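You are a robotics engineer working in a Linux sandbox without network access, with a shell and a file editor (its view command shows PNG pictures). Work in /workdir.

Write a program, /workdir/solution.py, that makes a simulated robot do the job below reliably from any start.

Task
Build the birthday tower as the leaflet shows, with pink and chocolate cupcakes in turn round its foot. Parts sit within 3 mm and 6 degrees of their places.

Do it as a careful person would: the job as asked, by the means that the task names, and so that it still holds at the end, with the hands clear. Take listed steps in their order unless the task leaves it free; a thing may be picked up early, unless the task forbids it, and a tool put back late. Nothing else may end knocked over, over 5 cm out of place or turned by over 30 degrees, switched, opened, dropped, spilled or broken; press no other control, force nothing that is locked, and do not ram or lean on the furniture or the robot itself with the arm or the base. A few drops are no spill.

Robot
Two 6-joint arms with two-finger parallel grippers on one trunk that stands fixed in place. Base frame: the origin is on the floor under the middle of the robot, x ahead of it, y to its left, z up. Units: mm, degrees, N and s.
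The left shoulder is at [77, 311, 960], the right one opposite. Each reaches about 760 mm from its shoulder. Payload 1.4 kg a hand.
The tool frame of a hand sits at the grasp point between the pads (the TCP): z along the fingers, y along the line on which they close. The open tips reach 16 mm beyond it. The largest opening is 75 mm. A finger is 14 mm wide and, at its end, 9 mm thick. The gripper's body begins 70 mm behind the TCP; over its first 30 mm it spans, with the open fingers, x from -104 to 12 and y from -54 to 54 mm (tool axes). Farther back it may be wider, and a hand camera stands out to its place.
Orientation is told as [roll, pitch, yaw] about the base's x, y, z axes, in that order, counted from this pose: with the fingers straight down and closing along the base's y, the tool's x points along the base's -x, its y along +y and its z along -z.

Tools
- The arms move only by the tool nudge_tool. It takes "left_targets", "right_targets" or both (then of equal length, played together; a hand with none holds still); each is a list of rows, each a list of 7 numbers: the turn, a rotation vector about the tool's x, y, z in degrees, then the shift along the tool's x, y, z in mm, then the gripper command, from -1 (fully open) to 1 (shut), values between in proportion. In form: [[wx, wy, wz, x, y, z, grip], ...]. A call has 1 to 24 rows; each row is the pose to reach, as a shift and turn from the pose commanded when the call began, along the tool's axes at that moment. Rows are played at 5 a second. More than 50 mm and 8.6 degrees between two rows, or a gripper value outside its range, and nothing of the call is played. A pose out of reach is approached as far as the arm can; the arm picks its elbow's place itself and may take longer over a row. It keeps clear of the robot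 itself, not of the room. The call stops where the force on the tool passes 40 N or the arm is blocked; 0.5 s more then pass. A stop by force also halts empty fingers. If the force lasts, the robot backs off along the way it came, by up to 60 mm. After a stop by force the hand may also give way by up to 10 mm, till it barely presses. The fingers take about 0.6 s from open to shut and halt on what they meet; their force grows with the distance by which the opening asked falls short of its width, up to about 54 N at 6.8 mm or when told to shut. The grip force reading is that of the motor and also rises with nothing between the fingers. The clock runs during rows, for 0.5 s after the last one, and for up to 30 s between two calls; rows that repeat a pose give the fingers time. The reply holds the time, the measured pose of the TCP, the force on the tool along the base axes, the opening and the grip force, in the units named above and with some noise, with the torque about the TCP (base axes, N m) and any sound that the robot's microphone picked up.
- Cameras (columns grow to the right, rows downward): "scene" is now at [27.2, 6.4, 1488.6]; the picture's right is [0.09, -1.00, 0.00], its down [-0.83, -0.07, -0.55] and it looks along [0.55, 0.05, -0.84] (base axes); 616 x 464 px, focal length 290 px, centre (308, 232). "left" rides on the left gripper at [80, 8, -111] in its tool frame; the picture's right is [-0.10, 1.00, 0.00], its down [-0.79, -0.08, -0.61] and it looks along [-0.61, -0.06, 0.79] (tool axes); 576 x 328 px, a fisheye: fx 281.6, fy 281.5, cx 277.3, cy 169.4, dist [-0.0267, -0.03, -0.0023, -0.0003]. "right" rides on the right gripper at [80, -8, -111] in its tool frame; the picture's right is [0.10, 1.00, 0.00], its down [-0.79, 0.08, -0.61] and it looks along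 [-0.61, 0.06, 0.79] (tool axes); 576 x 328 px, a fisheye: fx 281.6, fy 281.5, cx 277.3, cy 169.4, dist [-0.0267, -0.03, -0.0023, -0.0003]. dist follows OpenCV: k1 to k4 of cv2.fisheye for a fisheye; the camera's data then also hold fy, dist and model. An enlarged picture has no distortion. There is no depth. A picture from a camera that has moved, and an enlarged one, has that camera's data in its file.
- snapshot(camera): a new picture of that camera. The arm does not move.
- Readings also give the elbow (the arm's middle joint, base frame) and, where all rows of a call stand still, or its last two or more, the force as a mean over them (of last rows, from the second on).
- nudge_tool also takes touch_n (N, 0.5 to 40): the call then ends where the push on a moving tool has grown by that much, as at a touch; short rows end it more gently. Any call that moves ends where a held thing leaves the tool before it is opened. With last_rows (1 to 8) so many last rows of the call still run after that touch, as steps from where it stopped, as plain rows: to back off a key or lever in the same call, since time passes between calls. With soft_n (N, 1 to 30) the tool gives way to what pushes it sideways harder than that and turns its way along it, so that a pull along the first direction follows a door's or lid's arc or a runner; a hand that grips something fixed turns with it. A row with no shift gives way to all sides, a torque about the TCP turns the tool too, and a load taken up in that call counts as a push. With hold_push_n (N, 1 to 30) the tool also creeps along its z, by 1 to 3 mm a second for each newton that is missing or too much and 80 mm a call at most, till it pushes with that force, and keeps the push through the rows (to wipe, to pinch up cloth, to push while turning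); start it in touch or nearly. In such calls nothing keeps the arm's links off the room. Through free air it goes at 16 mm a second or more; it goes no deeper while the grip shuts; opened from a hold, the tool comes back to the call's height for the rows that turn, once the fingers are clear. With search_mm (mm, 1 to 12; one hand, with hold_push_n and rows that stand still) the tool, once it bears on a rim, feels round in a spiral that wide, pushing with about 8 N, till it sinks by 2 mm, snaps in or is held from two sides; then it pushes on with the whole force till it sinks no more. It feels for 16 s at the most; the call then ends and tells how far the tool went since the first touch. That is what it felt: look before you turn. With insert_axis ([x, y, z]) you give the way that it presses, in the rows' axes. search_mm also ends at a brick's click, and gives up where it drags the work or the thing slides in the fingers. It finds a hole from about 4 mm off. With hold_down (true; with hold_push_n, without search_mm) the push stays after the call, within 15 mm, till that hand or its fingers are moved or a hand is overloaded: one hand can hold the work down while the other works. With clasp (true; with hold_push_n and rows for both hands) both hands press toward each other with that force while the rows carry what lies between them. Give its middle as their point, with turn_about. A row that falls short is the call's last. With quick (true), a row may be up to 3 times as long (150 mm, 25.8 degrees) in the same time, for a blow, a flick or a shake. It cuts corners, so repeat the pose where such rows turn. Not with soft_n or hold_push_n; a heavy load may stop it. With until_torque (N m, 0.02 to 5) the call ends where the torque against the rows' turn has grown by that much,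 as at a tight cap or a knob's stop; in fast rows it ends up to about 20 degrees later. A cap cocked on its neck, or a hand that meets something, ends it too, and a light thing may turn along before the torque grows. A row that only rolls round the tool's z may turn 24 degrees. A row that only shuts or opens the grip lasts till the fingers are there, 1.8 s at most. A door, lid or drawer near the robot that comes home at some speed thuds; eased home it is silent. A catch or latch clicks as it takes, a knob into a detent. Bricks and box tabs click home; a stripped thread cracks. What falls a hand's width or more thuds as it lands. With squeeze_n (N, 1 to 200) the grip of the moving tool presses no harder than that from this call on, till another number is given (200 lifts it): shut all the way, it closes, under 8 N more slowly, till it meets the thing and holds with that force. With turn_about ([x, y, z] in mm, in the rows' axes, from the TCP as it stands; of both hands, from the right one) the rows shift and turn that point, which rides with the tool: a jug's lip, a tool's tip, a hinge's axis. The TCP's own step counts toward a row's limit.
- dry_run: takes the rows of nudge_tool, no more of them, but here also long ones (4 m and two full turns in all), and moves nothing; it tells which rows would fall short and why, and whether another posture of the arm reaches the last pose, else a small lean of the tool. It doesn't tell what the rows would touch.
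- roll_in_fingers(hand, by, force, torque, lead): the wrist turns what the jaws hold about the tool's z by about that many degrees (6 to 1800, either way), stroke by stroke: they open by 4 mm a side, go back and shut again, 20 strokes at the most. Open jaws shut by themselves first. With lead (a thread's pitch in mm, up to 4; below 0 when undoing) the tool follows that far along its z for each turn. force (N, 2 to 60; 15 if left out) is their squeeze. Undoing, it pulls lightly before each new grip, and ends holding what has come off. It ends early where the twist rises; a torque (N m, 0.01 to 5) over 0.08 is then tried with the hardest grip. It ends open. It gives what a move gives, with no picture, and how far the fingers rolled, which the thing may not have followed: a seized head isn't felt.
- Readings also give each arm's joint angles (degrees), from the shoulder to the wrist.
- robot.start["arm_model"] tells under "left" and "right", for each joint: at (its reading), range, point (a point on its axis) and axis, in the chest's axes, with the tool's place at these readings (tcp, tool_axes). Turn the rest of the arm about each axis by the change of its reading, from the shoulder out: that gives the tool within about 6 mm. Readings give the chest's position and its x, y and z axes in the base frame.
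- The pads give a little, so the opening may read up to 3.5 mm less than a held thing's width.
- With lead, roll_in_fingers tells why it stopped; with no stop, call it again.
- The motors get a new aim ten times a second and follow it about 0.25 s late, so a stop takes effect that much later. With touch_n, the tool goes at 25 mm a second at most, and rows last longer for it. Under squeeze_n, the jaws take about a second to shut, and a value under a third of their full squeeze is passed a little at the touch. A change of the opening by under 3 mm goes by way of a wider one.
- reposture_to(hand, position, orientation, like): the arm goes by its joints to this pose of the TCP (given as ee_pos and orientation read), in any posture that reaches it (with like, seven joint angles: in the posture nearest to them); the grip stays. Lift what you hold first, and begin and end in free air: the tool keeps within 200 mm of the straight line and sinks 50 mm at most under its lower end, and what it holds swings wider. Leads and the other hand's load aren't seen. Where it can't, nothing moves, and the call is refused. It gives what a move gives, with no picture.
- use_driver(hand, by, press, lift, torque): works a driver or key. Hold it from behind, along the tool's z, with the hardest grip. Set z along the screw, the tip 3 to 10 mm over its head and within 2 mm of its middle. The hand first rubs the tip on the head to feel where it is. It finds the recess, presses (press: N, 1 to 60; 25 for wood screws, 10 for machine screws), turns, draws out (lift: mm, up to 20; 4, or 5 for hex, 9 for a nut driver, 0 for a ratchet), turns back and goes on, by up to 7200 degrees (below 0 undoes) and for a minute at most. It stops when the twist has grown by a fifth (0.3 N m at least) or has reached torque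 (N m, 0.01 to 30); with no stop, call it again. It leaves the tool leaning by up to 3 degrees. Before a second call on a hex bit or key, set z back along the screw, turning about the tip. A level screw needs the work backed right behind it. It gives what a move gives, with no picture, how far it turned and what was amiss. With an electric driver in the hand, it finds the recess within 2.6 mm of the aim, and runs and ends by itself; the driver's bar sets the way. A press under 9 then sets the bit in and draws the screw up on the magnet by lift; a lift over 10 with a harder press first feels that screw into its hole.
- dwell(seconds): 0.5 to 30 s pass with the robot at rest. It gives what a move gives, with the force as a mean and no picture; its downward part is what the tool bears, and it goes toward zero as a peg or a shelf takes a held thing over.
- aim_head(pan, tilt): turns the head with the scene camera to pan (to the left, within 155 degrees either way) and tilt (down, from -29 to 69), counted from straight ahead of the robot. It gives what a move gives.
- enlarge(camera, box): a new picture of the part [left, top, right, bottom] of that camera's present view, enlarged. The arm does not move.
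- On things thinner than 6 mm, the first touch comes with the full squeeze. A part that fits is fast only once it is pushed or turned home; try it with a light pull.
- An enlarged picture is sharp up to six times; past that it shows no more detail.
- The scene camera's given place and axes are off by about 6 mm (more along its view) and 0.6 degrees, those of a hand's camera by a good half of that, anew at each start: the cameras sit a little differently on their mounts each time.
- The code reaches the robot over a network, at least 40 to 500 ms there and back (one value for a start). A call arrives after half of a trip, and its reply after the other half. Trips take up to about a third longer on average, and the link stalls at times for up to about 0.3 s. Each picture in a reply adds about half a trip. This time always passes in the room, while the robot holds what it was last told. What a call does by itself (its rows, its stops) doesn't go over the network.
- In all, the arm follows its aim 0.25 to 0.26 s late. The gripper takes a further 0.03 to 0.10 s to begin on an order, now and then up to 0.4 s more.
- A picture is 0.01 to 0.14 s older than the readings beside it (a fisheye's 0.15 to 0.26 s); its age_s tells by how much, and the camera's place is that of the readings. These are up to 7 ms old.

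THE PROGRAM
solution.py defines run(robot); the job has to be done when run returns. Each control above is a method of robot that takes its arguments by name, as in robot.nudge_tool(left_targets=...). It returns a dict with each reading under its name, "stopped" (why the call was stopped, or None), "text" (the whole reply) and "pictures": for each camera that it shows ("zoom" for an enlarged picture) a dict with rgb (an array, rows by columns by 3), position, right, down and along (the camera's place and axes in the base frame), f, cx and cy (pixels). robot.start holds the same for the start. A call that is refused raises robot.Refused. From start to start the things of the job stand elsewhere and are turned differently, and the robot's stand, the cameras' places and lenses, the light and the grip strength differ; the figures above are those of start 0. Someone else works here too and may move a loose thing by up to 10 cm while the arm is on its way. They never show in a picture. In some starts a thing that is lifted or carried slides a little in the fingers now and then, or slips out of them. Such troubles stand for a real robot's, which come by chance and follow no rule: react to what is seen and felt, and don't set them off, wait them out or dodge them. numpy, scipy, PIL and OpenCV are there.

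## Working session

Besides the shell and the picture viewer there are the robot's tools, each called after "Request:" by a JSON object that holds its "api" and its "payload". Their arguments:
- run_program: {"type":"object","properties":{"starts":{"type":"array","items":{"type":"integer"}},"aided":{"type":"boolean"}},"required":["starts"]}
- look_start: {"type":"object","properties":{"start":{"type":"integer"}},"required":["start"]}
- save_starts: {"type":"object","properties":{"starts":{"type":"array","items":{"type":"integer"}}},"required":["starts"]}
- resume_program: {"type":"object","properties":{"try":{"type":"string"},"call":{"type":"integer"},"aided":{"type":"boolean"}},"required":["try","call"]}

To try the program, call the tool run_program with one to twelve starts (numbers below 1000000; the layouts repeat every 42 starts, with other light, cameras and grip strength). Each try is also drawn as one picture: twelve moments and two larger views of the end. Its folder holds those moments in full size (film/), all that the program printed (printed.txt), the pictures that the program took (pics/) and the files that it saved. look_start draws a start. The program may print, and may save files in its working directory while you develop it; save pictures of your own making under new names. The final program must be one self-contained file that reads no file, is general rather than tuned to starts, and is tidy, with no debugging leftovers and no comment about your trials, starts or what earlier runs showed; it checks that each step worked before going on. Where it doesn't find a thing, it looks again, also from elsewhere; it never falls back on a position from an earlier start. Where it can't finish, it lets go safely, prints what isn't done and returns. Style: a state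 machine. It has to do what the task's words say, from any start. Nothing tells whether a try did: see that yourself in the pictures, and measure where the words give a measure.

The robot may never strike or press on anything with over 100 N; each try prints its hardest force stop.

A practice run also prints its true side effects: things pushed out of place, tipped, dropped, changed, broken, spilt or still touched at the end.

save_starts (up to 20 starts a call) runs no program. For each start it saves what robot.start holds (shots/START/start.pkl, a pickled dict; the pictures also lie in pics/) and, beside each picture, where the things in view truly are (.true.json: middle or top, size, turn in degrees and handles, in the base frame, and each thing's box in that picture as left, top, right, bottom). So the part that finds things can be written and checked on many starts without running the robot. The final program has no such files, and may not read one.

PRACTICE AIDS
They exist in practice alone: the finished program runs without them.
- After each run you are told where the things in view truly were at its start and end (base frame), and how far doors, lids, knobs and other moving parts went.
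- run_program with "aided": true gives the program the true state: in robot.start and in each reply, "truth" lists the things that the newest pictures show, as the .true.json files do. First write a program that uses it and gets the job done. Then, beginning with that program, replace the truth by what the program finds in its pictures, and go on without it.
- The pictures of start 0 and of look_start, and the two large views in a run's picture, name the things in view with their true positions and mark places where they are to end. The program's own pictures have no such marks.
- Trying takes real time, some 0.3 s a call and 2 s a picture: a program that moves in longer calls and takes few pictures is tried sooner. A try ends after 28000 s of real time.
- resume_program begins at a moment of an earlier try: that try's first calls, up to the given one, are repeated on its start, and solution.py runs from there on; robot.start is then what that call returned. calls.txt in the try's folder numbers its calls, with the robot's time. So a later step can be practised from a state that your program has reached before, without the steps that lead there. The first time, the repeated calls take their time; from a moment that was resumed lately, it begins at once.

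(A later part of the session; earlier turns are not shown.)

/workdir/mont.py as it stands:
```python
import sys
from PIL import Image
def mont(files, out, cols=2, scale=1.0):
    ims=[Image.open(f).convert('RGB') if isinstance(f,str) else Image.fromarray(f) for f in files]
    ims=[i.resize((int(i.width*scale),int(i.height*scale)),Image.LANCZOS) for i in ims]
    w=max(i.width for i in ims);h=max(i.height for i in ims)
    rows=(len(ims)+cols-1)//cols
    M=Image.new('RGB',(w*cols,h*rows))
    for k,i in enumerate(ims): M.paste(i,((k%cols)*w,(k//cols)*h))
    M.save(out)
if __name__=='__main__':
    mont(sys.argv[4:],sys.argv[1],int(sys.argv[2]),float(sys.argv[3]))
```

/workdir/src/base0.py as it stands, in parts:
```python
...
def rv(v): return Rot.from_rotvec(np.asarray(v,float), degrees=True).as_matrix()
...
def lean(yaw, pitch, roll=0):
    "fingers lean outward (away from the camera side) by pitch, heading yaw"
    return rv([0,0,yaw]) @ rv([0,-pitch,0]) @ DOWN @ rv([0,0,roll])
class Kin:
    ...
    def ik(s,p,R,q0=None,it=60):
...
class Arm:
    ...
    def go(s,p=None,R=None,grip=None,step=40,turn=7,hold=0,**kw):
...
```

Request:
{"api": "run_program", "payload": {"starts": [1,2,3,5,7,8,9,10,13,14,16,19]}}

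```text
start 1: the program ran to its end; ended at 7 s after 7 calls; force stops 0; side effects: none; picture: runs/005_start1/film.png
truly, at the start (base frame, mm): blue tower stand middle [373.0, -45.0, 759.0], turned -13.0 degrees; pink cupcake middle [317.0, 284.0, 769.0], turned -3.0 degrees; chocolate cupcake middle [313.0, 206.0, 769.0], turned 44.0 degrees; pink cupcake middle [389.0, 202.0, 769.0], turned 91.0 degrees; chocolate cupcake middle [393.0, 279.0, 769.0], turned 138.0 degrees; pink cupcake middle [469.0, 275.0, 769.0], turned -175.0 degrees; chocolate cupcake middle [459.0, 172.0, 769.0], turned -101.0 degrees; pink cupcake middle [549.0, 288.0, 769.0], turned 37.0 degrees; chocolate cupcake middle [541.0, 193.0, 769.0], turned -34.0 degrees; gold pillar middle [366.0, -261.0, 809.0], turned -100.0 degrees; striped candle middle [317.0, -252.0, 786.0], turned -100.0 degrees; gold pillar middle [358.0, -308.0, 809.0], turned -100.0 degrees; striped candle middle [309.0, -300.0, 786.0], turned -100.0 degrees; gold pillar middle [350.0, -355.0, 809.0], turned -100.0 degrees; striped candle middle [301.0, -347.0, 786.0], turned -100.0 degrees; gold pillar middle [342.0, -403.0, 809.0], turned -100.0 degrees
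truly, at the end (base frame, mm): blue tower stand middle [373.0, -45.0, 759.0], turned -13.0 degrees; pink cupcake middle [317.0, 284.0, 769.0], turned -3.0 degrees; chocolate cupcake middle [313.0, 206.0, 769.0], turned 44.0 degrees; pink cupcake middle [389.0, 202.0, 769.0], turned 91.0 degrees; chocolate cupcake middle [393.0, 279.0, 769.0], turned 138.0 degrees; pink cupcake middle [469.0, 275.0, 769.0], turned -175.0 degrees; chocolate cupcake middle [459.0, 172.0, 769.0], turned -101.0 degrees; pink cupcake middle [549.0, 288.0, 769.0], turned 37.0 degrees; chocolate cupcake middle [541.0, 193.0, 769.0], turned -34.0 degrees; gold pillar middle [366.0, -261.0, 809.0], turned -100.0 degrees; striped candle middle [317.0, -252.0, 786.0], turned -100.0 degrees; gold pillar middle [358.0, -308.0, 809.0], turned -100.0 degrees; striped candle middle [309.0, -300.0, 786.0], turned -100.0 degrees; gold pillar middle [350.0, -355.0, 809.0], turned -100.0 degrees; striped candle middle [301.0, -347.0, 786.0], turned -100.0 degrees; gold pillar middle [342.0, -403.0, 809.0], turned -100.0 degrees
right t 2.4 cmd [ 220. -520. 1020.] err [-1.7  2.8  0.5] [-0.4 -0.1  0.1] F [-1.1, 1.7, -1.8] gap 75.2 None [] 0.9
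left t 5.3 cmd [ 220.  520. 1020.] err [ 2.  -1.8  0.1] [ 0.5 -0.1 -0.1] F [-0.5, -2.0, -2.1] gap 75.2 None [] 1.0

start 2: the program ran to its end; ended at 8 s after 7 calls; force stops 0; side effects: none; picture: runs/005_start2/film.png
truly, at the start (base frame, mm): blue tower stand middle [477.0, 53.0, 759.0], turned -81.0 degrees; pink cupcake middle [386.0, 426.0, 769.0], turned -89.0 degrees; chocolate cupcake middle [359.0, 305.0, 769.0], turned -14.0 degrees; pink cupcake middle [453.0, 322.0, 769.0], turned 91.0 degrees; chocolate cupcake middle [457.0, 400.0, 769.0], turned 138.0 degrees; pink cupcake middle [532.0, 397.0, 769.0], turned -175.0 degrees; chocolate cupcake middle [526.0, 294.0, 769.0], turned -136.0 degrees; pink cupcake middle [608.0, 393.0, 769.0], turned -81.0 degrees; chocolate cupcake middle [605.0, 315.0, 769.0], turned -34.0 degrees; gold pillar middle [404.0, -154.0, 809.0], turned -85.0 degrees; striped candle middle [354.0, -158.0, 786.0], turned -85.0 degrees; gold pillar middle [408.0, -202.0, 809.0], turned -85.0 degrees; striped candle middle [358.0, -206.0, 786.0], turned -85.0 degrees; gold pillar middle [412.0, -250.0, 809.0], turned -85.0 degrees; striped candle middle [362.0, -254.0, 786.0], turned -85.0 degrees; gold pillar middle [416.0, -298.0, 809.0], turned -85.0 degrees
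truly, at the end (base frame, mm): blue tower stand middle [477.0, 53.0, 759.0], turned -81.0 degrees; pink cupcake middle [386.0, 426.0, 769.0], turned -89.0 degrees; chocolate cupcake middle [359.0, 305.0, 769.0], turned -14.0 degrees; pink cupcake middle [453.0, 322.0, 769.0], turned 91.0 degrees; chocolate cupcake middle [457.0, 400.0, 769.0], turned 138.0 degrees; pink cupcake middle [532.0, 397.0, 769.0], turned -175.0 degrees; chocolate cupcake middle [526.0, 294.0, 769.0], turned -136.0 degrees; pink cupcake middle [608.0, 393.0, 769.0], turned -81.0 degrees; chocolate cupcake middle [605.0, 315.0, 769.0], turned -34.0 degrees; gold pillar middle [404.0, -154.0, 809.0], turned -85.0 degrees; striped candle middle [354.0, -158.0, 786.0], turned -85.0 degrees; gold pillar middle [408.0, -202.0, 809.0], turned -85.0 degrees; striped candle middle [358.0, -206.0, 786.0], turned -85.0 degrees; gold pillar middle [412.0, -250.0, 809.0], turned -85.0 degrees; striped candle middle [362.0, -254.0, 786.0], turned -85.0 degrees; gold pillar middle [416.0, -298.0, 809.0], turned -85.0 degrees
right t 2.8 cmd [ 220. -520. 1020.] err [ 0.2  2.2 -1.1] [-0.6 -0.2 -0. ] F [-1.7, 1.6, -1.4] gap 75.0 None [] 1.0
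left t 5.4 cmd [ 220.  520. 1020.] err [-0.9  0.4 -0.1] [ 0.6  0.4 -0.1] F [-1.6, -1.3, -2.3] gap 74.9 None [] 0.8

start 3: the program ran to its end; ended at 8 s after 7 calls; force stops 0; side effects: none; picture: runs/005_start3/film.png
truly, at the start (base frame, mm): blue tower stand middle [496.0, -82.0, 759.0], turned 86.0 degrees; pink cupcake middle [378.0, 236.0, 769.0], turned 150.0 degrees; chocolate cupcake middle [410.0, 138.0, 769.0], turned 52.0 degrees; pink cupcake middle [486.0, 144.0, 769.0], turned 99.0 degrees; chocolate cupcake middle [480.0, 222.0, 769.0], turned 146.0 degrees; pink cupcake middle [555.0, 228.0, 769.0], turned -167.0 degrees; chocolate cupcake middle [563.0, 125.0, 769.0], turned -156.0 degrees; pink cupcake middle [639.0, 247.0, 769.0], turned -56.0 degrees; chocolate cupcake middle [641.0, 132.0, 769.0], turned -178.0 degrees; gold pillar middle [406.0, -294.0, 809.0], turned -94.0 degrees; striped candle middle [356.0, -291.0, 786.0], turned -94.0 degrees; gold pillar middle [403.0, -342.0, 809.0], turned -94.0 degrees; striped candle middle [353.0, -338.0, 786.0], turned -94.0 degrees; gold pillar middle [399.0, -390.0, 809.0], turned -94.0 degrees; striped candle middle [349.0, -386.0, 786.0], turned -94.0 degrees; gold pillar middle [396.0, -438.0, 809.0], turned -94.0 degrees
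truly, at the end (base frame, mm): blue tower stand middle [496.0, -82.0, 759.0], turned 86.0 degrees; pink cupcake middle [378.0, 236.0, 769.0], turned 150.0 degrees; chocolate cupcake middle [410.0, 138.0, 769.0], turned 52.0 degrees; pink cupcake middle [486.0, 144.0, 769.0], turned 99.0 degrees; chocolate cupcake middle [480.0, 222.0, 769.0], turned 146.0 degrees; pink cupcake middle [555.0, 228.0, 769.0], turned -167.0 degrees; chocolate cupcake middle [563.0, 125.0, 769.0], turned -156.0 degrees; pink cupcake middle [639.0, 247.0, 769.0], turned -56.0 degrees; chocolate cupcake middle [641.0, 132.0, 769.0], turned -178.0 degrees; gold pillar middle [406.0, -294.0, 809.0], turned -94.0 degrees; striped candle middle [356.0, -291.0, 786.0], turned -94.0 degrees; gold pillar middle [403.0, -342.0, 809.0], turned -94.0 degrees; striped candle middle [353.0, -338.0, 786.0], turned -94.0 degrees; gold pillar middle [399.0, -390.0, 809.0], turned -94.0 degrees; striped candle middle [349.0, -386.0, 786.0], turned -94.0 degrees; gold pillar middle [396.0, -438.0, 809.0], turned -94.0 degrees
right t 2.5 cmd [ 220. -520. 1020.] err [-1.7  3.9 -0.1] [-0.4 -0.1  0.1] F [-2.6, 2.7, -2.4] gap 75.0 None [] 0.9
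left t 4.1 cmd [ 220.  520. 1020.] err [-1.9 -1.4 -1.3] [0.3 0.2 0.2] F [-1.6, -2.2, -1.8] gap 74.9 None [] 0.5

start 5: the program ran to its end; ended at 7 s after 7 calls; force stops 0; side effects: none; picture: runs/005_start5/film.png
truly, at the start (base frame, mm): blue tower stand middle [495.0, 41.0, 759.0], turned -85.0 degrees; pink cupcake middle [339.0, 331.0, 769.0], turned 0.0 degrees; chocolate cupcake middle [379.0, 263.0, 769.0], turned 59.0 degrees; pink cupcake middle [453.0, 280.0, 769.0], turned 106.0 degrees; chocolate cupcake middle [436.0, 356.0, 769.0], turned 153.0 degrees; pink cupcake middle [511.0, 372.0, 769.0], turned -160.0 degrees; chocolate cupcake middle [527.0, 296.0, 769.0], turned -113.0 degrees; pink cupcake middle [585.0, 388.0, 769.0], turned -66.0 degrees; chocolate cupcake middle [602.0, 312.0, 769.0], turned -19.0 degrees; gold pillar middle [428.0, -194.0, 809.0], turned -106.0 degrees; striped candle middle [380.0, -179.0, 786.0], turned -106.0 degrees; gold pillar middle [415.0, -240.0, 809.0], turned -106.0 degrees; striped candle middle [367.0, -226.0, 786.0], turned -106.0 degrees; gold pillar middle [401.0, -286.0, 809.0], turned -106.0 degrees; striped candle middle [353.0, -272.0, 786.0], turned -106.0 degrees; gold pillar middle [388.0, -332.0, 809.0], turned -106.0 degrees
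truly, at the end (base frame, mm): blue tower stand middle [495.0, 41.0, 759.0], turned -85.0 degrees; pink cupcake middle [339.0, 331.0, 769.0], turned 0.0 degrees; chocolate cupcake middle [379.0, 263.0, 769.0], turned 59.0 degrees; pink cupcake middle [453.0, 280.0, 769.0], turned 106.0 degrees; chocolate cupcake middle [436.0, 356.0, 769.0], turned 153.0 degrees; pink cupcake middle [511.0, 372.0, 769.0], turned -160.0 degrees; chocolate cupcake middle [527.0, 296.0, 769.0], turned -113.0 degrees; pink cupcake middle [585.0, 388.0, 769.0], turned -66.0 degrees; chocolate cupcake middle [602.0, 312.0, 769.0], turned -19.0 degrees; gold pillar middle [428.0, -194.0, 809.0], turned -106.0 degrees; striped candle middle [380.0, -179.0, 786.0], turned -106.0 degrees; gold pillar middle [415.0, -240.0, 809.0], turned -106.0 degrees; striped candle middle [367.0, -226.0, 786.0], turned -106.0 degrees; gold pillar middle [401.0, -286.0, 809.0], turned -106.0 degrees; striped candle middle [353.0, -272.0, 786.0], turned -106.0 degrees; gold pillar middle [388.0, -332.0, 809.0], turned -106.0 degrees
right t 3.0 cmd [ 220. -520. 1020.] err [-0.4  1.5  0.1] [-0.6 -0.3 -0.3] F [-1.4, 1.5, -1.7] gap 75.1 None [] 1.0
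left t 4.4 cmd [ 220.  520. 1020.] err [-1.1 -1.1 -0.2] [ 0.5  0.2 -0.7] F [-0.9, -1.7, -1.2] gap 74.7 None [] 0.5

start 7: the program ran to its end; ended at 5 s after 7 calls; force stops 0; side effects: none; picture: runs/005_start7/film.png
truly, at the start (base frame, mm): blue tower stand middle [505.0, -45.0, 759.0], turned 90.0 degrees; pink cupcake middle [437.0, 281.0, 769.0], turned 8.0 degrees; chocolate cupcake middle [447.0, 204.0, 769.0], turned 55.0 degrees; pink cupcake middle [522.0, 214.0, 769.0], turned 102.0 degrees; chocolate cupcake middle [512.0, 291.0, 769.0], turned 149.0 degrees; pink cupcake middle [587.0, 301.0, 769.0], turned -164.0 degrees; chocolate cupcake middle [598.0, 224.0, 769.0], turned -117.0 degrees; pink cupcake middle [663.0, 311.0, 769.0], turned -70.0 degrees; chocolate cupcake middle [697.0, 215.0, 769.0], turned 83.0 degrees; gold pillar middle [487.0, -289.0, 809.0], turned -94.0 degrees; striped candle middle [437.0, -285.0, 786.0], turned -94.0 degrees; gold pillar middle [483.0, -337.0, 809.0], turned -94.0 degrees; striped candle middle [433.0, -333.0, 786.0], turned -94.0 degrees; gold pillar middle [480.0, -385.0, 809.0], turned -94.0 degrees; striped candle middle [430.0, -381.0, 786.0], turned -94.0 degrees; gold pillar middle [476.0, -433.0, 809.0], turned -94.0 degrees
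truly, at the end (base frame, mm): blue tower stand middle [505.0, -45.0, 759.0], turned 90.0 degrees; pink cupcake middle [437.0, 281.0, 769.0], turned 8.0 degrees; chocolate cupcake middle [447.0, 204.0, 769.0], turned 55.0 degrees; pink cupcake middle [522.0, 214.0, 769.0], turned 102.0 degrees; chocolate cupcake middle [512.0, 291.0, 769.0], turned 149.0 degrees; pink cupcake middle [587.0, 301.0, 769.0], turned -164.0 degrees; chocolate cupcake middle [598.0, 224.0, 769.0], turned -117.0 degrees; pink cupcake middle [663.0, 311.0, 769.0], turned -70.0 degrees; chocolate cupcake middle [697.0, 215.0, 769.0], turned 83.0 degrees; gold pillar middle [487.0, -289.0, 809.0], turned -94.0 degrees; striped candle middle [437.0, -285.0, 786.0], turned -94.0 degrees; gold pillar middle [483.0, -337.0, 809.0], turned -94.0 degrees; striped candle middle [433.0, -333.0, 786.0], turned -94.0 degrees; gold pillar middle [480.0, -385.0, 809.0], turned -94.0 degrees; striped candle middle [430.0, -381.0, 786.0], turned -94.0 degrees; gold pillar middle [476.0, -433.0, 809.0], turned -94.0 degrees
right t 1.3 cmd [ 220. -520. 1020.] err [-0.7  0.9 -0.3] [-0.4  0.3  0.9] F [0.3, 1.3, -1.3] gap 74.9 None [] 0.6
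left t 2.6 cmd [ 220.  520. 1020.] err [ 0.1 -1.8 -0.5] [ 0.6  0.  -0.1] F [-1.3, -1.9, -1.3] gap 75.1 None [] 0.4

start 8: the program ran to its end; ended at 6 s after 7 calls; force stops 0; side effects: none; picture: runs/005_start8/film.png
truly, at the start (base frame, mm): blue tower stand middle [629.0, -53.0, 759.0], turned -175.0 degrees; pink cupcake middle [454.0, 242.0, 769.0], turned 1.0 degrees; chocolate cupcake middle [441.0, 171.0, 769.0], turned 81.0 degrees; pink cupcake middle [532.0, 166.0, 769.0], turned 95.0 degrees; chocolate cupcake middle [530.0, 244.0, 769.0], turned 142.0 degrees; pink cupcake middle [606.0, 246.0, 769.0], turned -171.0 degrees; chocolate cupcake middle [608.0, 168.0, 769.0], turned -124.0 degrees; pink cupcake middle [692.0, 272.0, 769.0], turned 49.0 degrees; chocolate cupcake middle [684.0, 170.0, 769.0], turned -30.0 degrees; gold pillar middle [490.0, -246.0, 809.0], turned -86.0 degrees; striped candle middle [440.0, -250.0, 786.0], turned -86.0 degrees; gold pillar middle [493.0, -294.0, 809.0], turned -86.0 degrees; striped candle middle [443.0, -298.0, 786.0], turned -86.0 degrees; gold pillar middle [496.0, -342.0, 809.0], turned -86.0 degrees; striped candle middle [446.0, -345.0, 786.0], turned -86.0 degrees; gold pillar middle [499.0, -390.0, 809.0], turned -86.0 degrees
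truly, at the end (base frame, mm): blue tower stand middle [629.0, -53.0, 759.0], turned -175.0 degrees; pink cupcake middle [454.0, 242.0, 769.0], turned 1.0 degrees; chocolate cupcake middle [441.0, 171.0, 769.0], turned 81.0 degrees; pink cupcake middle [532.0, 166.0, 769.0], turned 95.0 degrees; chocolate cupcake middle [530.0, 244.0, 769.0], turned 142.0 degrees; pink cupcake middle [606.0, 246.0, 769.0], turned -171.0 degrees; chocolate cupcake middle [608.0, 168.0, 769.0], turned -124.0 degrees; pink cupcake middle [692.0, 272.0, 769.0], turned 49.0 degrees; chocolate cupcake middle [684.0, 170.0, 769.0], turned -30.0 degrees; gold pillar middle [490.0, -246.0, 809.0], turned -86.0 degrees; striped candle middle [440.0, -250.0, 786.0], turned -86.0 degrees; gold pillar middle [493.0, -294.0, 809.0], turned -86.0 degrees; striped candle middle [443.0, -298.0, 786.0], turned -86.0 degrees; gold pillar middle [496.0, -342.0, 809.0], turned -86.0 degrees; striped candle middle [446.0, -345.0, 786.0], turned -86.0 degrees; gold pillar middle [499.0, -390.0, 809.0], turned -86.0 degrees
right t 1.4 cmd [ 220. -520. 1020.] err [-0.9  0.1  0.1] [-0.3  0.1  0.5] F [-1.7, 1.8, -2.1] gap 75.1 None [] 0.5
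left t 2.7 cmd [ 220.  520. 1020.] err [-0.5 -2.3 -0.5] [ 0.4  0.3 -0. ] F [-2.1, -2.3, -2.2] gap 74.9 None [] 0.5

start 9: the program ran to its end; ended at 4 s after 7 calls; force stops 0; side effects: none; picture: runs/005_start9/film.png
truly, at the start (base frame, mm): blue tower stand middle [563.0, -50.0, 759.0], turned 8.0 degrees; pink cupcake middle [455.0, 315.0, 769.0], turned 79.0 degrees; chocolate cupcake middle [450.0, 226.0, 769.0], turned -31.0 degrees; pink cupcake middle [537.0, 208.0, 769.0], turned 86.0 degrees; chocolate cupcake middle [543.0, 305.0, 769.0], turned 78.0 degrees; pink cupcake middle [623.0, 298.0, 769.0], turned 82.0 degrees; chocolate cupcake middle [612.0, 198.0, 769.0], turned -133.0 degrees; pink cupcake middle [699.0, 264.0, 769.0], turned -86.0 degrees; chocolate cupcake middle [688.0, 187.0, 769.0], turned -39.0 degrees; gold pillar middle [499.0, -249.0, 809.0], turned -78.0 degrees; striped candle middle [450.0, -260.0, 786.0], turned -78.0 degrees; gold pillar middle [509.0, -296.0, 809.0], turned -78.0 degrees; striped candle middle [460.0, -307.0, 786.0], turned -78.0 degrees; gold pillar middle [519.0, -343.0, 809.0], turned -78.0 degrees; striped candle middle [470.0, -354.0, 786.0], turned -78.0 degrees; gold pillar middle [529.0, -390.0, 809.0], turned -78.0 degrees
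truly, at the end (base frame, mm): blue tower stand middle [563.0, -50.0, 759.0], turned 8.0 degrees; pink cupcake middle [455.0, 315.0, 769.0], turned 79.0 degrees; chocolate cupcake middle [450.0, 226.0, 769.0], turned -31.0 degrees; pink cupcake middle [537.0, 208.0, 769.0], turned 86.0 degrees; chocolate cupcake middle [543.0, 305.0, 769.0], turned 78.0 degrees; pink cupcake middle [623.0, 298.0, 769.0], turned 82.0 degrees; chocolate cupcake middle [612.0, 198.0, 769.0], turned -133.0 degrees; pink cupcake middle [699.0, 264.0, 769.0], turned -86.0 degrees; chocolate cupcake middle [688.0, 187.0, 769.0], turned -39.0 degrees; gold pillar middle [499.0, -249.0, 809.0], turned -78.0 degrees; striped candle middle [450.0, -260.0, 786.0], turned -78.0 degrees; gold pillar middle [509.0, -296.0, 809.0], turned -78.0 degrees; striped candle middle [460.0, -307.0, 786.0], turned -78.0 degrees; gold pillar middle [519.0, -343.0, 809.0], turned -78.0 degrees; striped candle middle [470.0, -354.0, 786.0], turned -78.0 degrees; gold pillar middle [529.0, -390.0, 809.0], turned -78.0 degrees
right t 1.2 cmd [ 220. -520. 1020.] err [-0.3  2.3 -0.9] [-0.2  0.3  0.8] F [-1.8, 1.2, -2.4] gap 74.9 None [] 0.5
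left t 2.4 cmd [ 220.  520. 1020.] err [ 0.4 -2.6  0.3] [0.1 0.  0. ] F [-2.6, -2.8, -2.6] gap 74.8 None [] 0.4

start 10: the program ran to its end; ended at 5 s after 7 calls; force stops 0; side effects: none; picture: runs/005_start10/film.png
truly, at the start (base frame, mm): blue tower stand middle [482.0, 95.0, 759.0], turned 175.0 degrees; pink cupcake middle [396.0, 421.0, 769.0], turned 3.0 degrees; chocolate cupcake middle [386.0, 335.0, 769.0], turned -101.0 degrees; pink cupcake middle [476.0, 347.0, 769.0], turned 97.0 degrees; chocolate cupcake middle [472.0, 425.0, 769.0], turned 144.0 degrees; pink cupcake middle [548.0, 429.0, 769.0], turned -169.0 degrees; chocolate cupcake middle [552.0, 351.0, 769.0], turned -122.0 degrees; pink cupcake middle [624.0, 433.0, 769.0], turned -75.0 degrees; chocolate cupcake middle [628.0, 355.0, 769.0], turned -28.0 degrees; gold pillar middle [415.0, -129.0, 809.0], turned -103.0 degrees; striped candle middle [366.0, -117.0, 786.0], turned -103.0 degrees; gold pillar middle [403.0, -175.0, 809.0], turned -103.0 degrees; striped candle middle [355.0, -164.0, 786.0], turned -103.0 degrees; gold pillar middle [392.0, -222.0, 809.0], turned -103.0 degrees; striped candle middle [344.0, -210.0, 786.0], turned -103.0 degrees; gold pillar middle [381.0, -269.0, 809.0], turned -103.0 degrees
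truly, at the end (base frame, mm): blue tower stand middle [482.0, 95.0, 759.0], turned 175.0 degrees; pink cupcake middle [396.0, 421.0, 769.0], turned 3.0 degrees; chocolate cupcake middle [386.0, 335.0, 769.0], turned -101.0 degrees; pink cupcake middle [476.0, 347.0, 769.0], turned 97.0 degrees; chocolate cupcake middle [472.0, 425.0, 769.0], turned 144.0 degrees; pink cupcake middle [548.0, 429.0, 769.0], turned -169.0 degrees; chocolate cupcake middle [552.0, 351.0, 769.0], turned -122.0 degrees; pink cupcake middle [624.0, 433.0, 769.0], turned -75.0 degrees; chocolate cupcake middle [628.0, 355.0, 769.0], turned -28.0 degrees; gold pillar middle [415.0, -129.0, 809.0], turned -103.0 degrees; striped candle middle [366.0, -117.0, 786.0], turned -103.0 degrees; gold pillar middle [403.0, -175.0, 809.0], turned -103.0 degrees; striped candle middle [355.0, -164.0, 786.0], turned -103.0 degrees; gold pillar middle [392.0, -222.0, 809.0], turned -103.0 degrees; striped candle middle [344.0, -210.0, 786.0], turned -103.0 degrees; gold pillar middle [381.0, -269.0, 809.0], turned -103.0 degrees
right t 1.4 cmd [ 220. -520. 1020.] err [-0.6  0.4 -0.7] [-0.5  0.2 -0.1] F [-2.4, 3.4, -2.2] gap 75.3 None [] 0.8
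left t 2.6 cmd [ 220.  520. 1020.] err [-0.9 -1.4 -0.1] [ 0.3  0.2 -0.6] F [-1.8, -1.4, -1.7] gap 75.1 None [] 0.7

start 13: the program ran to its end; ended at 7 s after 7 calls; force stops 0; side effects: none; picture: runs/005_start13/film.png
truly, at the start (base frame, mm): blue tower stand middle [452.0, -115.0, 759.0], turned -95.0 degrees; pink cupcake middle [367.0, 233.0, 769.0], turned 0.0 degrees; chocolate cupcake middle [366.0, 155.0, 769.0], turned 47.0 degrees; pink cupcake middle [442.0, 155.0, 769.0], turned 94.0 degrees; chocolate cupcake middle [443.0, 233.0, 769.0], turned 141.0 degrees; pink cupcake middle [519.0, 233.0, 769.0], turned -172.0 degrees; chocolate cupcake middle [518.0, 155.0, 769.0], turned -125.0 degrees; pink cupcake middle [595.0, 259.0, 769.0], turned -42.0 degrees; chocolate cupcake middle [594.0, 154.0, 769.0], turned -31.0 degrees; gold pillar middle [387.0, -294.0, 809.0], turned -93.0 degrees; striped candle middle [337.0, -292.0, 786.0], turned -93.0 degrees; gold pillar middle [385.0, -342.0, 809.0], turned -93.0 degrees; striped candle middle [335.0, -340.0, 786.0], turned -93.0 degrees; gold pillar middle [382.0, -390.0, 809.0], turned -93.0 degrees; striped candle middle [332.0, -387.0, 786.0], turned -93.0 degrees; gold pillar middle [380.0, -438.0, 809.0], turned -93.0 degrees
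truly, at the end (base frame, mm): blue tower stand middle [452.0, -115.0, 759.0], turned -95.0 degrees; pink cupcake middle [367.0, 233.0, 769.0], turned 0.0 degrees; chocolate cupcake middle [366.0, 155.0, 769.0], turned 47.0 degrees; pink cupcake middle [442.0, 155.0, 769.0], turned 94.0 degrees; chocolate cupcake middle [443.0, 233.0, 769.0], turned 141.0 degrees; pink cupcake middle [519.0, 233.0, 769.0], turned -172.0 degrees; chocolate cupcake middle [518.0, 155.0, 769.0], turned -125.0 degrees; pink cupcake middle [595.0, 259.0, 769.0], turned -42.0 degrees; chocolate cupcake middle [594.0, 154.0, 769.0], turned -31.0 degrees; gold pillar middle [387.0, -294.0, 809.0], turned -93.0 degrees; striped candle middle [337.0, -292.0, 786.0], turned -93.0 degrees; gold pillar middle [385.0, -342.0, 809.0], turned -93.0 degrees; striped candle middle [335.0, -340.0, 786.0], turned -93.0 degrees; gold pillar middle [382.0, -390.0, 809.0], turned -93.0 degrees; striped candle middle [332.0, -387.0, 786.0], turned -93.0 degrees; gold pillar middle [380.0, -438.0, 809.0], turned -93.0 degrees
right t 2.4 cmd [ 220. -520. 1020.] err [-0.1  1.9 -0.2] [-0.3  0.   0.1] F [-1.4, 0.6, -1.6] gap 75.0 None [] 1.0
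left t 3.9 cmd [ 220.  520. 1020.] err [-0.9 -1.7 -1. ] [ 0.2  0.3 -0.3] F [-1.8, -2.4, -3.4] gap 75.1 None [] 0.5

start 14: the program ran to its end; ended at 6 s after 7 calls; force stops 0; side effects: none; picture: runs/005_start14/film.png
truly, at the start (base frame, mm): blue tower stand middle [524.0, 103.0, 759.0], turned -88.0 degrees; pink cupcake middle [423.0, 407.0, 769.0], turned 8.0 degrees; chocolate cupcake middle [434.0, 330.0, 769.0], turned 55.0 degrees; pink cupcake middle [509.0, 341.0, 769.0], turned 102.0 degrees; chocolate cupcake middle [498.0, 418.0, 769.0], turned 149.0 degrees; pink cupcake middle [574.0, 429.0, 769.0], turned -164.0 degrees; chocolate cupcake middle [585.0, 352.0, 769.0], turned -117.0 degrees; pink cupcake middle [649.0, 440.0, 769.0], turned -70.0 degrees; chocolate cupcake middle [663.0, 349.0, 769.0], turned 64.0 degrees; gold pillar middle [469.0, -147.0, 809.0], turned -95.0 degrees; striped candle middle [419.0, -143.0, 786.0], turned -95.0 degrees; gold pillar middle [465.0, -195.0, 809.0], turned -95.0 degrees; striped candle middle [415.0, -191.0, 786.0], turned -95.0 degrees; gold pillar middle [461.0, -243.0, 809.0], turned -95.0 degrees; striped candle middle [412.0, -238.0, 786.0], turned -95.0 degrees; gold pillar middle [457.0, -290.0, 809.0], turned -95.0 degrees
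truly, at the end (base frame, mm): blue tower stand middle [524.0, 103.0, 759.0], turned -88.0 degrees; pink cupcake middle [423.0, 407.0, 769.0], turned 8.0 degrees; chocolate cupcake middle [434.0, 330.0, 769.0], turned 55.0 degrees; pink cupcake middle [509.0, 341.0, 769.0], turned 102.0 degrees; chocolate cupcake middle [498.0, 418.0, 769.0], turned 149.0 degrees; pink cupcake middle [574.0, 429.0, 769.0], turned -164.0 degrees; chocolate cupcake middle [585.0, 352.0, 769.0], turned -117.0 degrees; pink cupcake middle [649.0, 440.0, 769.0], turned -70.0 degrees; chocolate cupcake middle [663.0, 349.0, 769.0], turned 64.0 degrees; gold pillar middle [469.0, -147.0, 809.0], turned -95.0 degrees; striped candle middle [419.0, -143.0, 786.0], turned -95.0 degrees; gold pillar middle [465.0, -195.0, 809.0], turned -95.0 degrees; striped candle middle [415.0, -191.0, 786.0], turned -95.0 degrees; gold pillar middle [461.0, -243.0, 809.0], turned -95.0 degrees; striped candle middle [412.0, -238.0, 786.0], turned -95.0 degrees; gold pillar middle [457.0, -290.0, 809.0], turned -95.0 degrees
right t 1.4 cmd [ 220. -520. 1020.] err [-0.9  2.9  0.4] [-0.4  0.1  0.1] F [-1.5, 1.8, -2.4] gap 75.0 None [] 0.5
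left t 2.8 cmd [ 220.  520. 1020.] err [-0.5 -0.5 -0.7] [ 0.4  0.3 -0.7] F [-0.1, -0.9, 0.0] gap 74.9 None [] 0.6

start 16: the program ran to its end; ended at 8 s after 7 calls; force stops 0; side effects: none; picture: runs/005_start16/film.png
truly, at the start (base frame, mm): blue tower stand middle [503.0, -110.0, 759.0], turned 86.0 degrees; pink cupcake middle [410.0, 199.0, 769.0], turned 0.0 degrees; chocolate cupcake middle [410.0, 121.0, 769.0], turned 47.0 degrees; pink cupcake middle [486.0, 121.0, 769.0], turned 94.0 degrees; chocolate cupcake middle [486.0, 199.0, 769.0], turned 141.0 degrees; pink cupcake middle [562.0, 199.0, 769.0], turned -172.0 degrees; chocolate cupcake middle [559.0, 95.0, 769.0], turned -51.0 degrees; pink cupcake middle [638.0, 199.0, 769.0], turned -78.0 degrees; chocolate cupcake middle [638.0, 121.0, 769.0], turned -31.0 degrees; gold pillar middle [451.0, -332.0, 809.0], turned -93.0 degrees; striped candle middle [401.0, -329.0, 786.0], turned -93.0 degrees; gold pillar middle [449.0, -380.0, 809.0], turned -93.0 degrees; striped candle middle [399.0, -377.0, 786.0], turned -93.0 degrees; gold pillar middle [446.0, -428.0, 809.0], turned -93.0 degrees; striped candle middle [396.0, -425.0, 786.0], turned -93.0 degrees; gold pillar middle [444.0, -476.0, 809.0], turned -93.0 degrees
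truly, at the end (base frame, mm): blue tower stand middle [503.0, -110.0, 759.0], turned 86.0 degrees; pink cupcake middle [410.0, 199.0, 769.0], turned 0.0 degrees; chocolate cupcake middle [410.0, 121.0, 769.0], turned 47.0 degrees; pink cupcake middle [486.0, 121.0, 769.0], turned 94.0 degrees; chocolate cupcake middle [486.0, 199.0, 769.0], turned 141.0 degrees; pink cupcake middle [562.0, 199.0, 769.0], turned -172.0 degrees; chocolate cupcake middle [559.0, 95.0, 769.0], turned -51.0 degrees; pink cupcake middle [638.0, 199.0, 769.0], turned -78.0 degrees; chocolate cupcake middle [638.0, 121.0, 769.0], turned -31.0 degrees; gold pillar middle [451.0, -332.0, 809.0], turned -93.0 degrees; striped candle middle [401.0, -329.0, 786.0], turned -93.0 degrees; gold pillar middle [449.0, -380.0, 809.0], turned -93.0 degrees; striped candle middle [399.0, -377.0, 786.0], turned -93.0 degrees; gold pillar middle [446.0, -428.0, 809.0], turned -93.0 degrees; striped candle middle [396.0, -425.0, 786.0], turned -93.0 degrees; gold pillar middle [444.0, -476.0, 809.0], turned -93.0 degrees
right t 1.4 cmd [ 220. -520. 1020.] err [-1.4  1.3 -0.1] [-0.5 -0.   0.5] F [-0.8, 1.7, -1.4] gap 75.3 None [] 0.6
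left t 3.1 cmd [ 220.  520. 1020.] err [-0.4 -1.8 -0.4] [ 0.5  0.2 -0.1] F [-1.3, -1.1, -0.8] gap 74.8 None [] 0.7

start 19: the program ran to its end; ended at 6 s after 7 calls; force stops 0; side effects: none; picture: runs/005_start19/film.png
truly, at the start (base frame, mm): blue tower stand middle [410.0, -48.0, 759.0], turned -15.0 degrees; pink cupcake middle [388.0, 278.0, 769.0], turned 31.0 degrees; chocolate cupcake middle [410.0, 196.0, 769.0], turned 48.0 degrees; pink cupcake middle [486.0, 198.0, 769.0], turned 95.0 degrees; chocolate cupcake middle [481.0, 302.0, 769.0], turned -162.0 degrees; pink cupcake middle [560.0, 277.0, 769.0], turned -171.0 degrees; chocolate cupcake middle [562.0, 199.0, 769.0], turned -124.0 degrees; pink cupcake middle [636.0, 278.0, 769.0], turned -77.0 degrees; chocolate cupcake middle [638.0, 200.0, 769.0], turned -30.0 degrees; gold pillar middle [426.0, -259.0, 809.0], turned -102.0 degrees; striped candle middle [378.0, -249.0, 786.0], turned -102.0 degrees; gold pillar middle [417.0, -306.0, 809.0], turned -102.0 degrees; striped candle middle [368.0, -296.0, 786.0], turned -102.0 degrees; gold pillar middle [407.0, -353.0, 809.0], turned -102.0 degrees; striped candle middle [358.0, -343.0, 786.0], turned -102.0 degrees; gold pillar middle [397.0, -400.0, 809.0], turned -102.0 degrees
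truly, at the end (base frame, mm): blue tower stand middle [410.0, -48.0, 759.0], turned -15.0 degrees; pink cupcake middle [388.0, 278.0, 769.0], turned 31.0 degrees; chocolate cupcake middle [410.0, 196.0, 769.0], turned 48.0 degrees; pink cupcake middle [486.0, 198.0, 769.0], turned 95.0 degrees; chocolate cupcake middle [481.0, 302.0, 769.0], turned -162.0 degrees; pink cupcake middle [560.0, 277.0, 769.0], turned -171.0 degrees; chocolate cupcake middle [562.0, 199.0, 769.0], turned -124.0 degrees; pink cupcake middle [636.0, 278.0, 769.0], turned -77.0 degrees; chocolate cupcake middle [638.0, 200.0, 769.0], turned -30.0 degrees; gold pillar middle [426.0, -259.0, 809.0], turned -102.0 degrees; striped candle middle [378.0, -249.0, 786.0], turned -102.0 degrees; gold pillar middle [417.0, -306.0, 809.0], turned -102.0 degrees; striped candle middle [368.0, -296.0, 786.0], turned -102.0 degrees; gold pillar middle [407.0, -353.0, 809.0], turned -102.0 degrees; striped candle middle [358.0, -343.0, 786.0], turned -102.0 degrees; gold pillar middle [397.0, -400.0, 809.0], turned -102.0 degrees
right t 2.6 cmd [ 220. -520. 1020.] err [ 0.4  2.6 -0.5] [-0.2  0.2 -0.1] F [-1.2, 1.2, -1.4] gap 74.8 None [] 1.3
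left t 3.9 cmd [ 220.  520. 1020.] err [-0.5 -1.4  1.4] [ 0.4  0.3 -0. ] F [-2.7, -1.4, -1.9] gap 74.9 None [] 0.5
```

```bash
cd /workdir; cat > dev.py <<'EOF'
import json,glob,numpy as np,cv2
from PIL import Image
def load(path):
    path=path[:-4] if path.endswith('.png') else path
    d=json.load(open(path+'.json'));d['rgb']=np.array(Image.open(path+'.png').convert('RGB'));return d
def save(p,im): Image.fromarray(im).save(p)
EOF
python3 - <<'EOF'
from dev import *
from mont import mont
ims=[]
for s in [1,2,3,5,7,8,9,10,13,14,16,19]:
    d=load(sorted(glob.glob(f'runs/005_start{s}/pics/*scene.png'))[-1])
    X,Y=np.meshgrid(np.arange(950,150,-2.5),np.arange(600,-700,-2.5),indexing='ij')
    P=np.stack([X,Y,X*0+745],-1)-d['position']
    z=P@d['along'];u=P@d['right']/z*d['f']+d['cx'];v=P@d['down']/z*d['f']+d['cy']
    im=cv2.remap(d['rgb'],u.astype('f'),v.astype('f'),cv2.INTER_CUBIC)
    for x in range(200,950,100):
        cv2.line(im,(0,int((950-x)/2.5)),(520,int((950-x)/2.5)),(0,160,0),1);cv2.putText(im,str(x),(0,int((950-x)/2.5)),0,0.4,(255,0,0))
    cv2.line(im,(240,0),(240,320),(0,160,0),1)
    cv2.putText(im,str(s),(470,30),0,1,(255,0,0),2)
    ims.append(im)
mont(ims,'tmp/a.png',3,1)
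EOF
```

```text
(no output)
```

View /workdir/tmp/a.png

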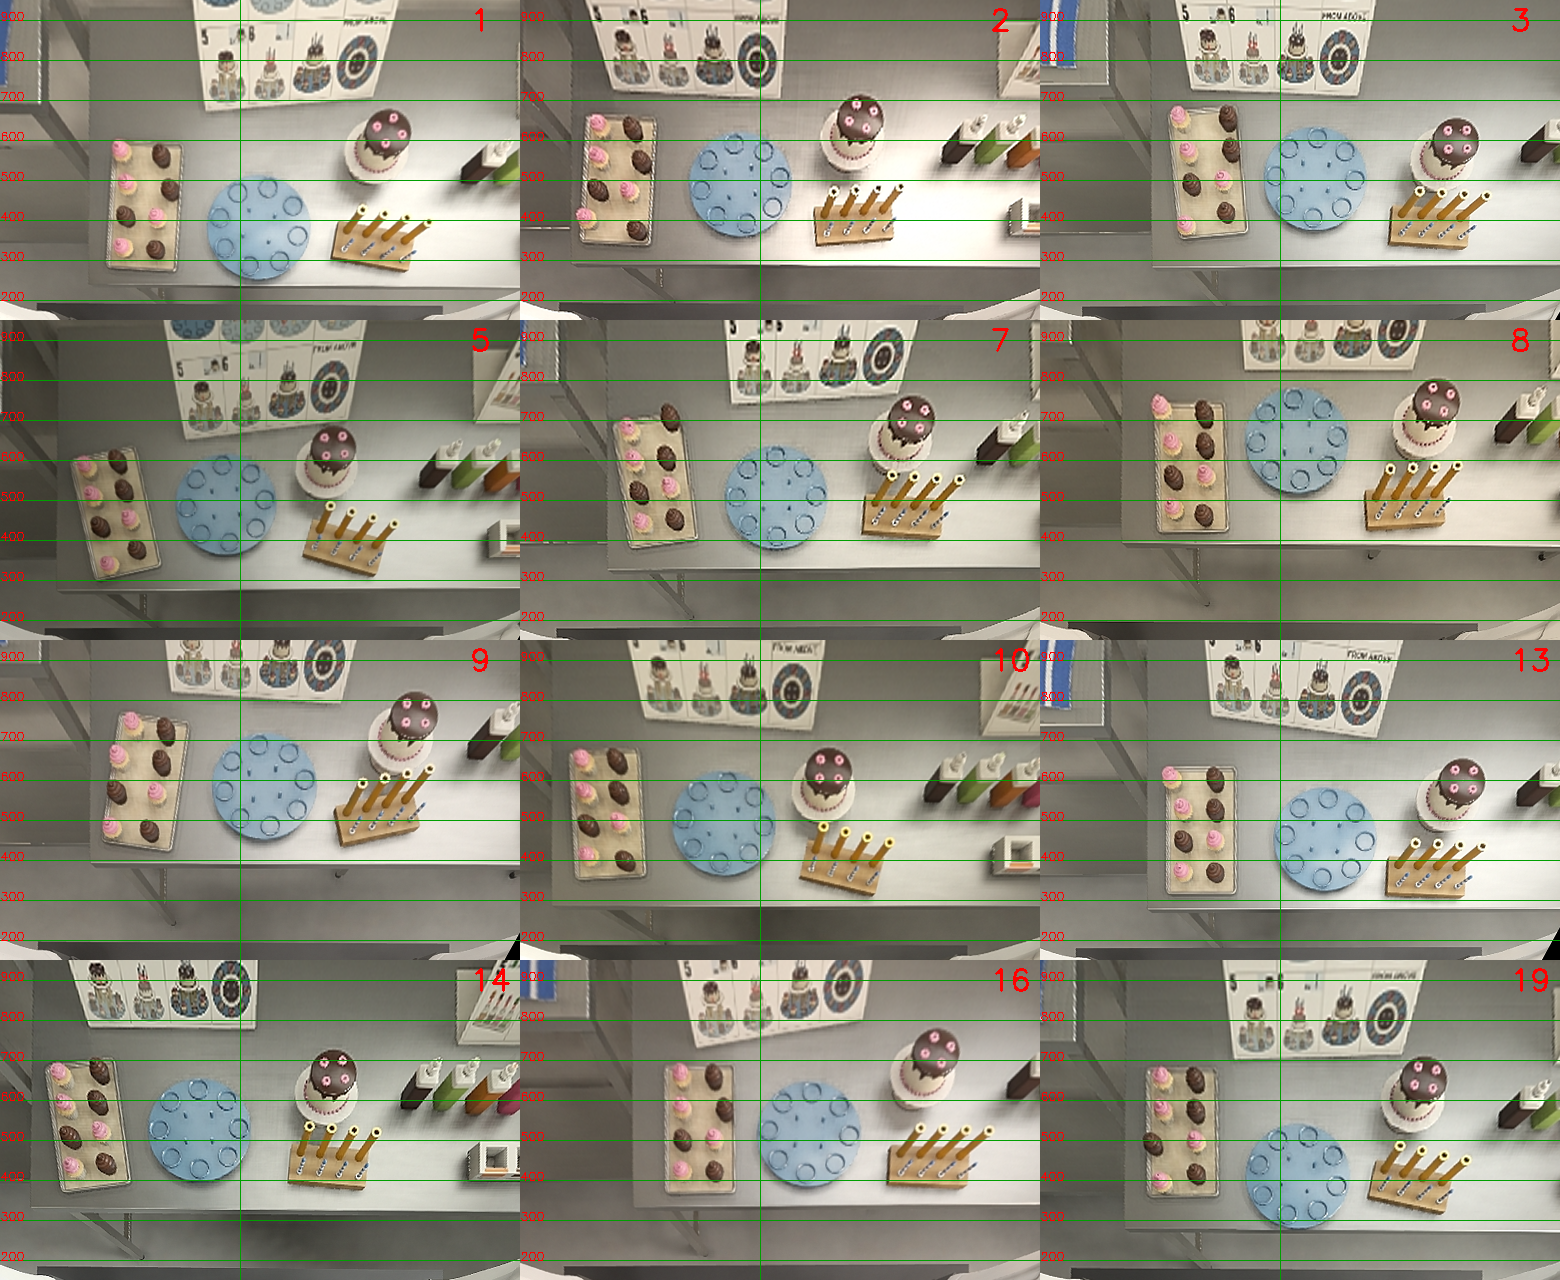

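```bash
cd /workdir; cat src/base0.py > solution.py; cat >> solution.py <<'EOF'
def run(robot):
    log=[]
    R=Arm(robot,'right',log);L=Arm(robot,'left',log)
    S=np.array([t['centre'] for t in robot.start['truth'] if 'stand' in t['name']][0]);S[2]=760
    rng=np.random.default_rng(1)
    R.go([220,-520,1020],lean(-20,0));L.go([220,520,1020],lean(20,0))
    for A,sg in ((R,-1),(L,1)):
        base=np.array([60,300*sg,0])
        rad=np.degrees(np.arctan2(S[1]-base[1],S[0]-60))
        n=0
        while n<14:
            yaw=rad+rng.uniform(-70,70);pitch=rng.uniform(-5,40)
            Rt=lean(yaw,pitch,0)@rv([rng.uniform(-15,15),0,0])
            d=Rt@np.array([-0.38+rng.uniform(-.15,.15),rng.uniform(-.15,.15),0.92]);d/=np.linalg.norm(d)
            cam=S-d*rng.uniform(230,340)
            p=cam-Rt@np.array([80,8*sg,-111])
            if p[2]<835 or cam[2]<900 or p[1]*sg<-90 or p[0]>560: continue
            q,e=A.kin.ik(p,Rt)
            if e>0.5 or q[2]<25 or abs(q[3])>85: continue
            if n==0:A.go([p[0]-50,p[1]+sg*50,980],Rt)
            A.go(p,Rt,hold=1);n+=1
            r=robot.enlarge(camera=A.side,box=[117,0,437,320]);A.log[-1]['pic']=len(log)
        robot.enlarge(camera=A.side,box=[190,90,370,200])
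        A.go(A.cp+[0,0,100]);A.go([220,520*sg,1020],lean(20*sg,0))
    pickle.dump(log,open('log.pkl','wb'))
    print('\n'*40)
EOF
```

```text
(no output)
```

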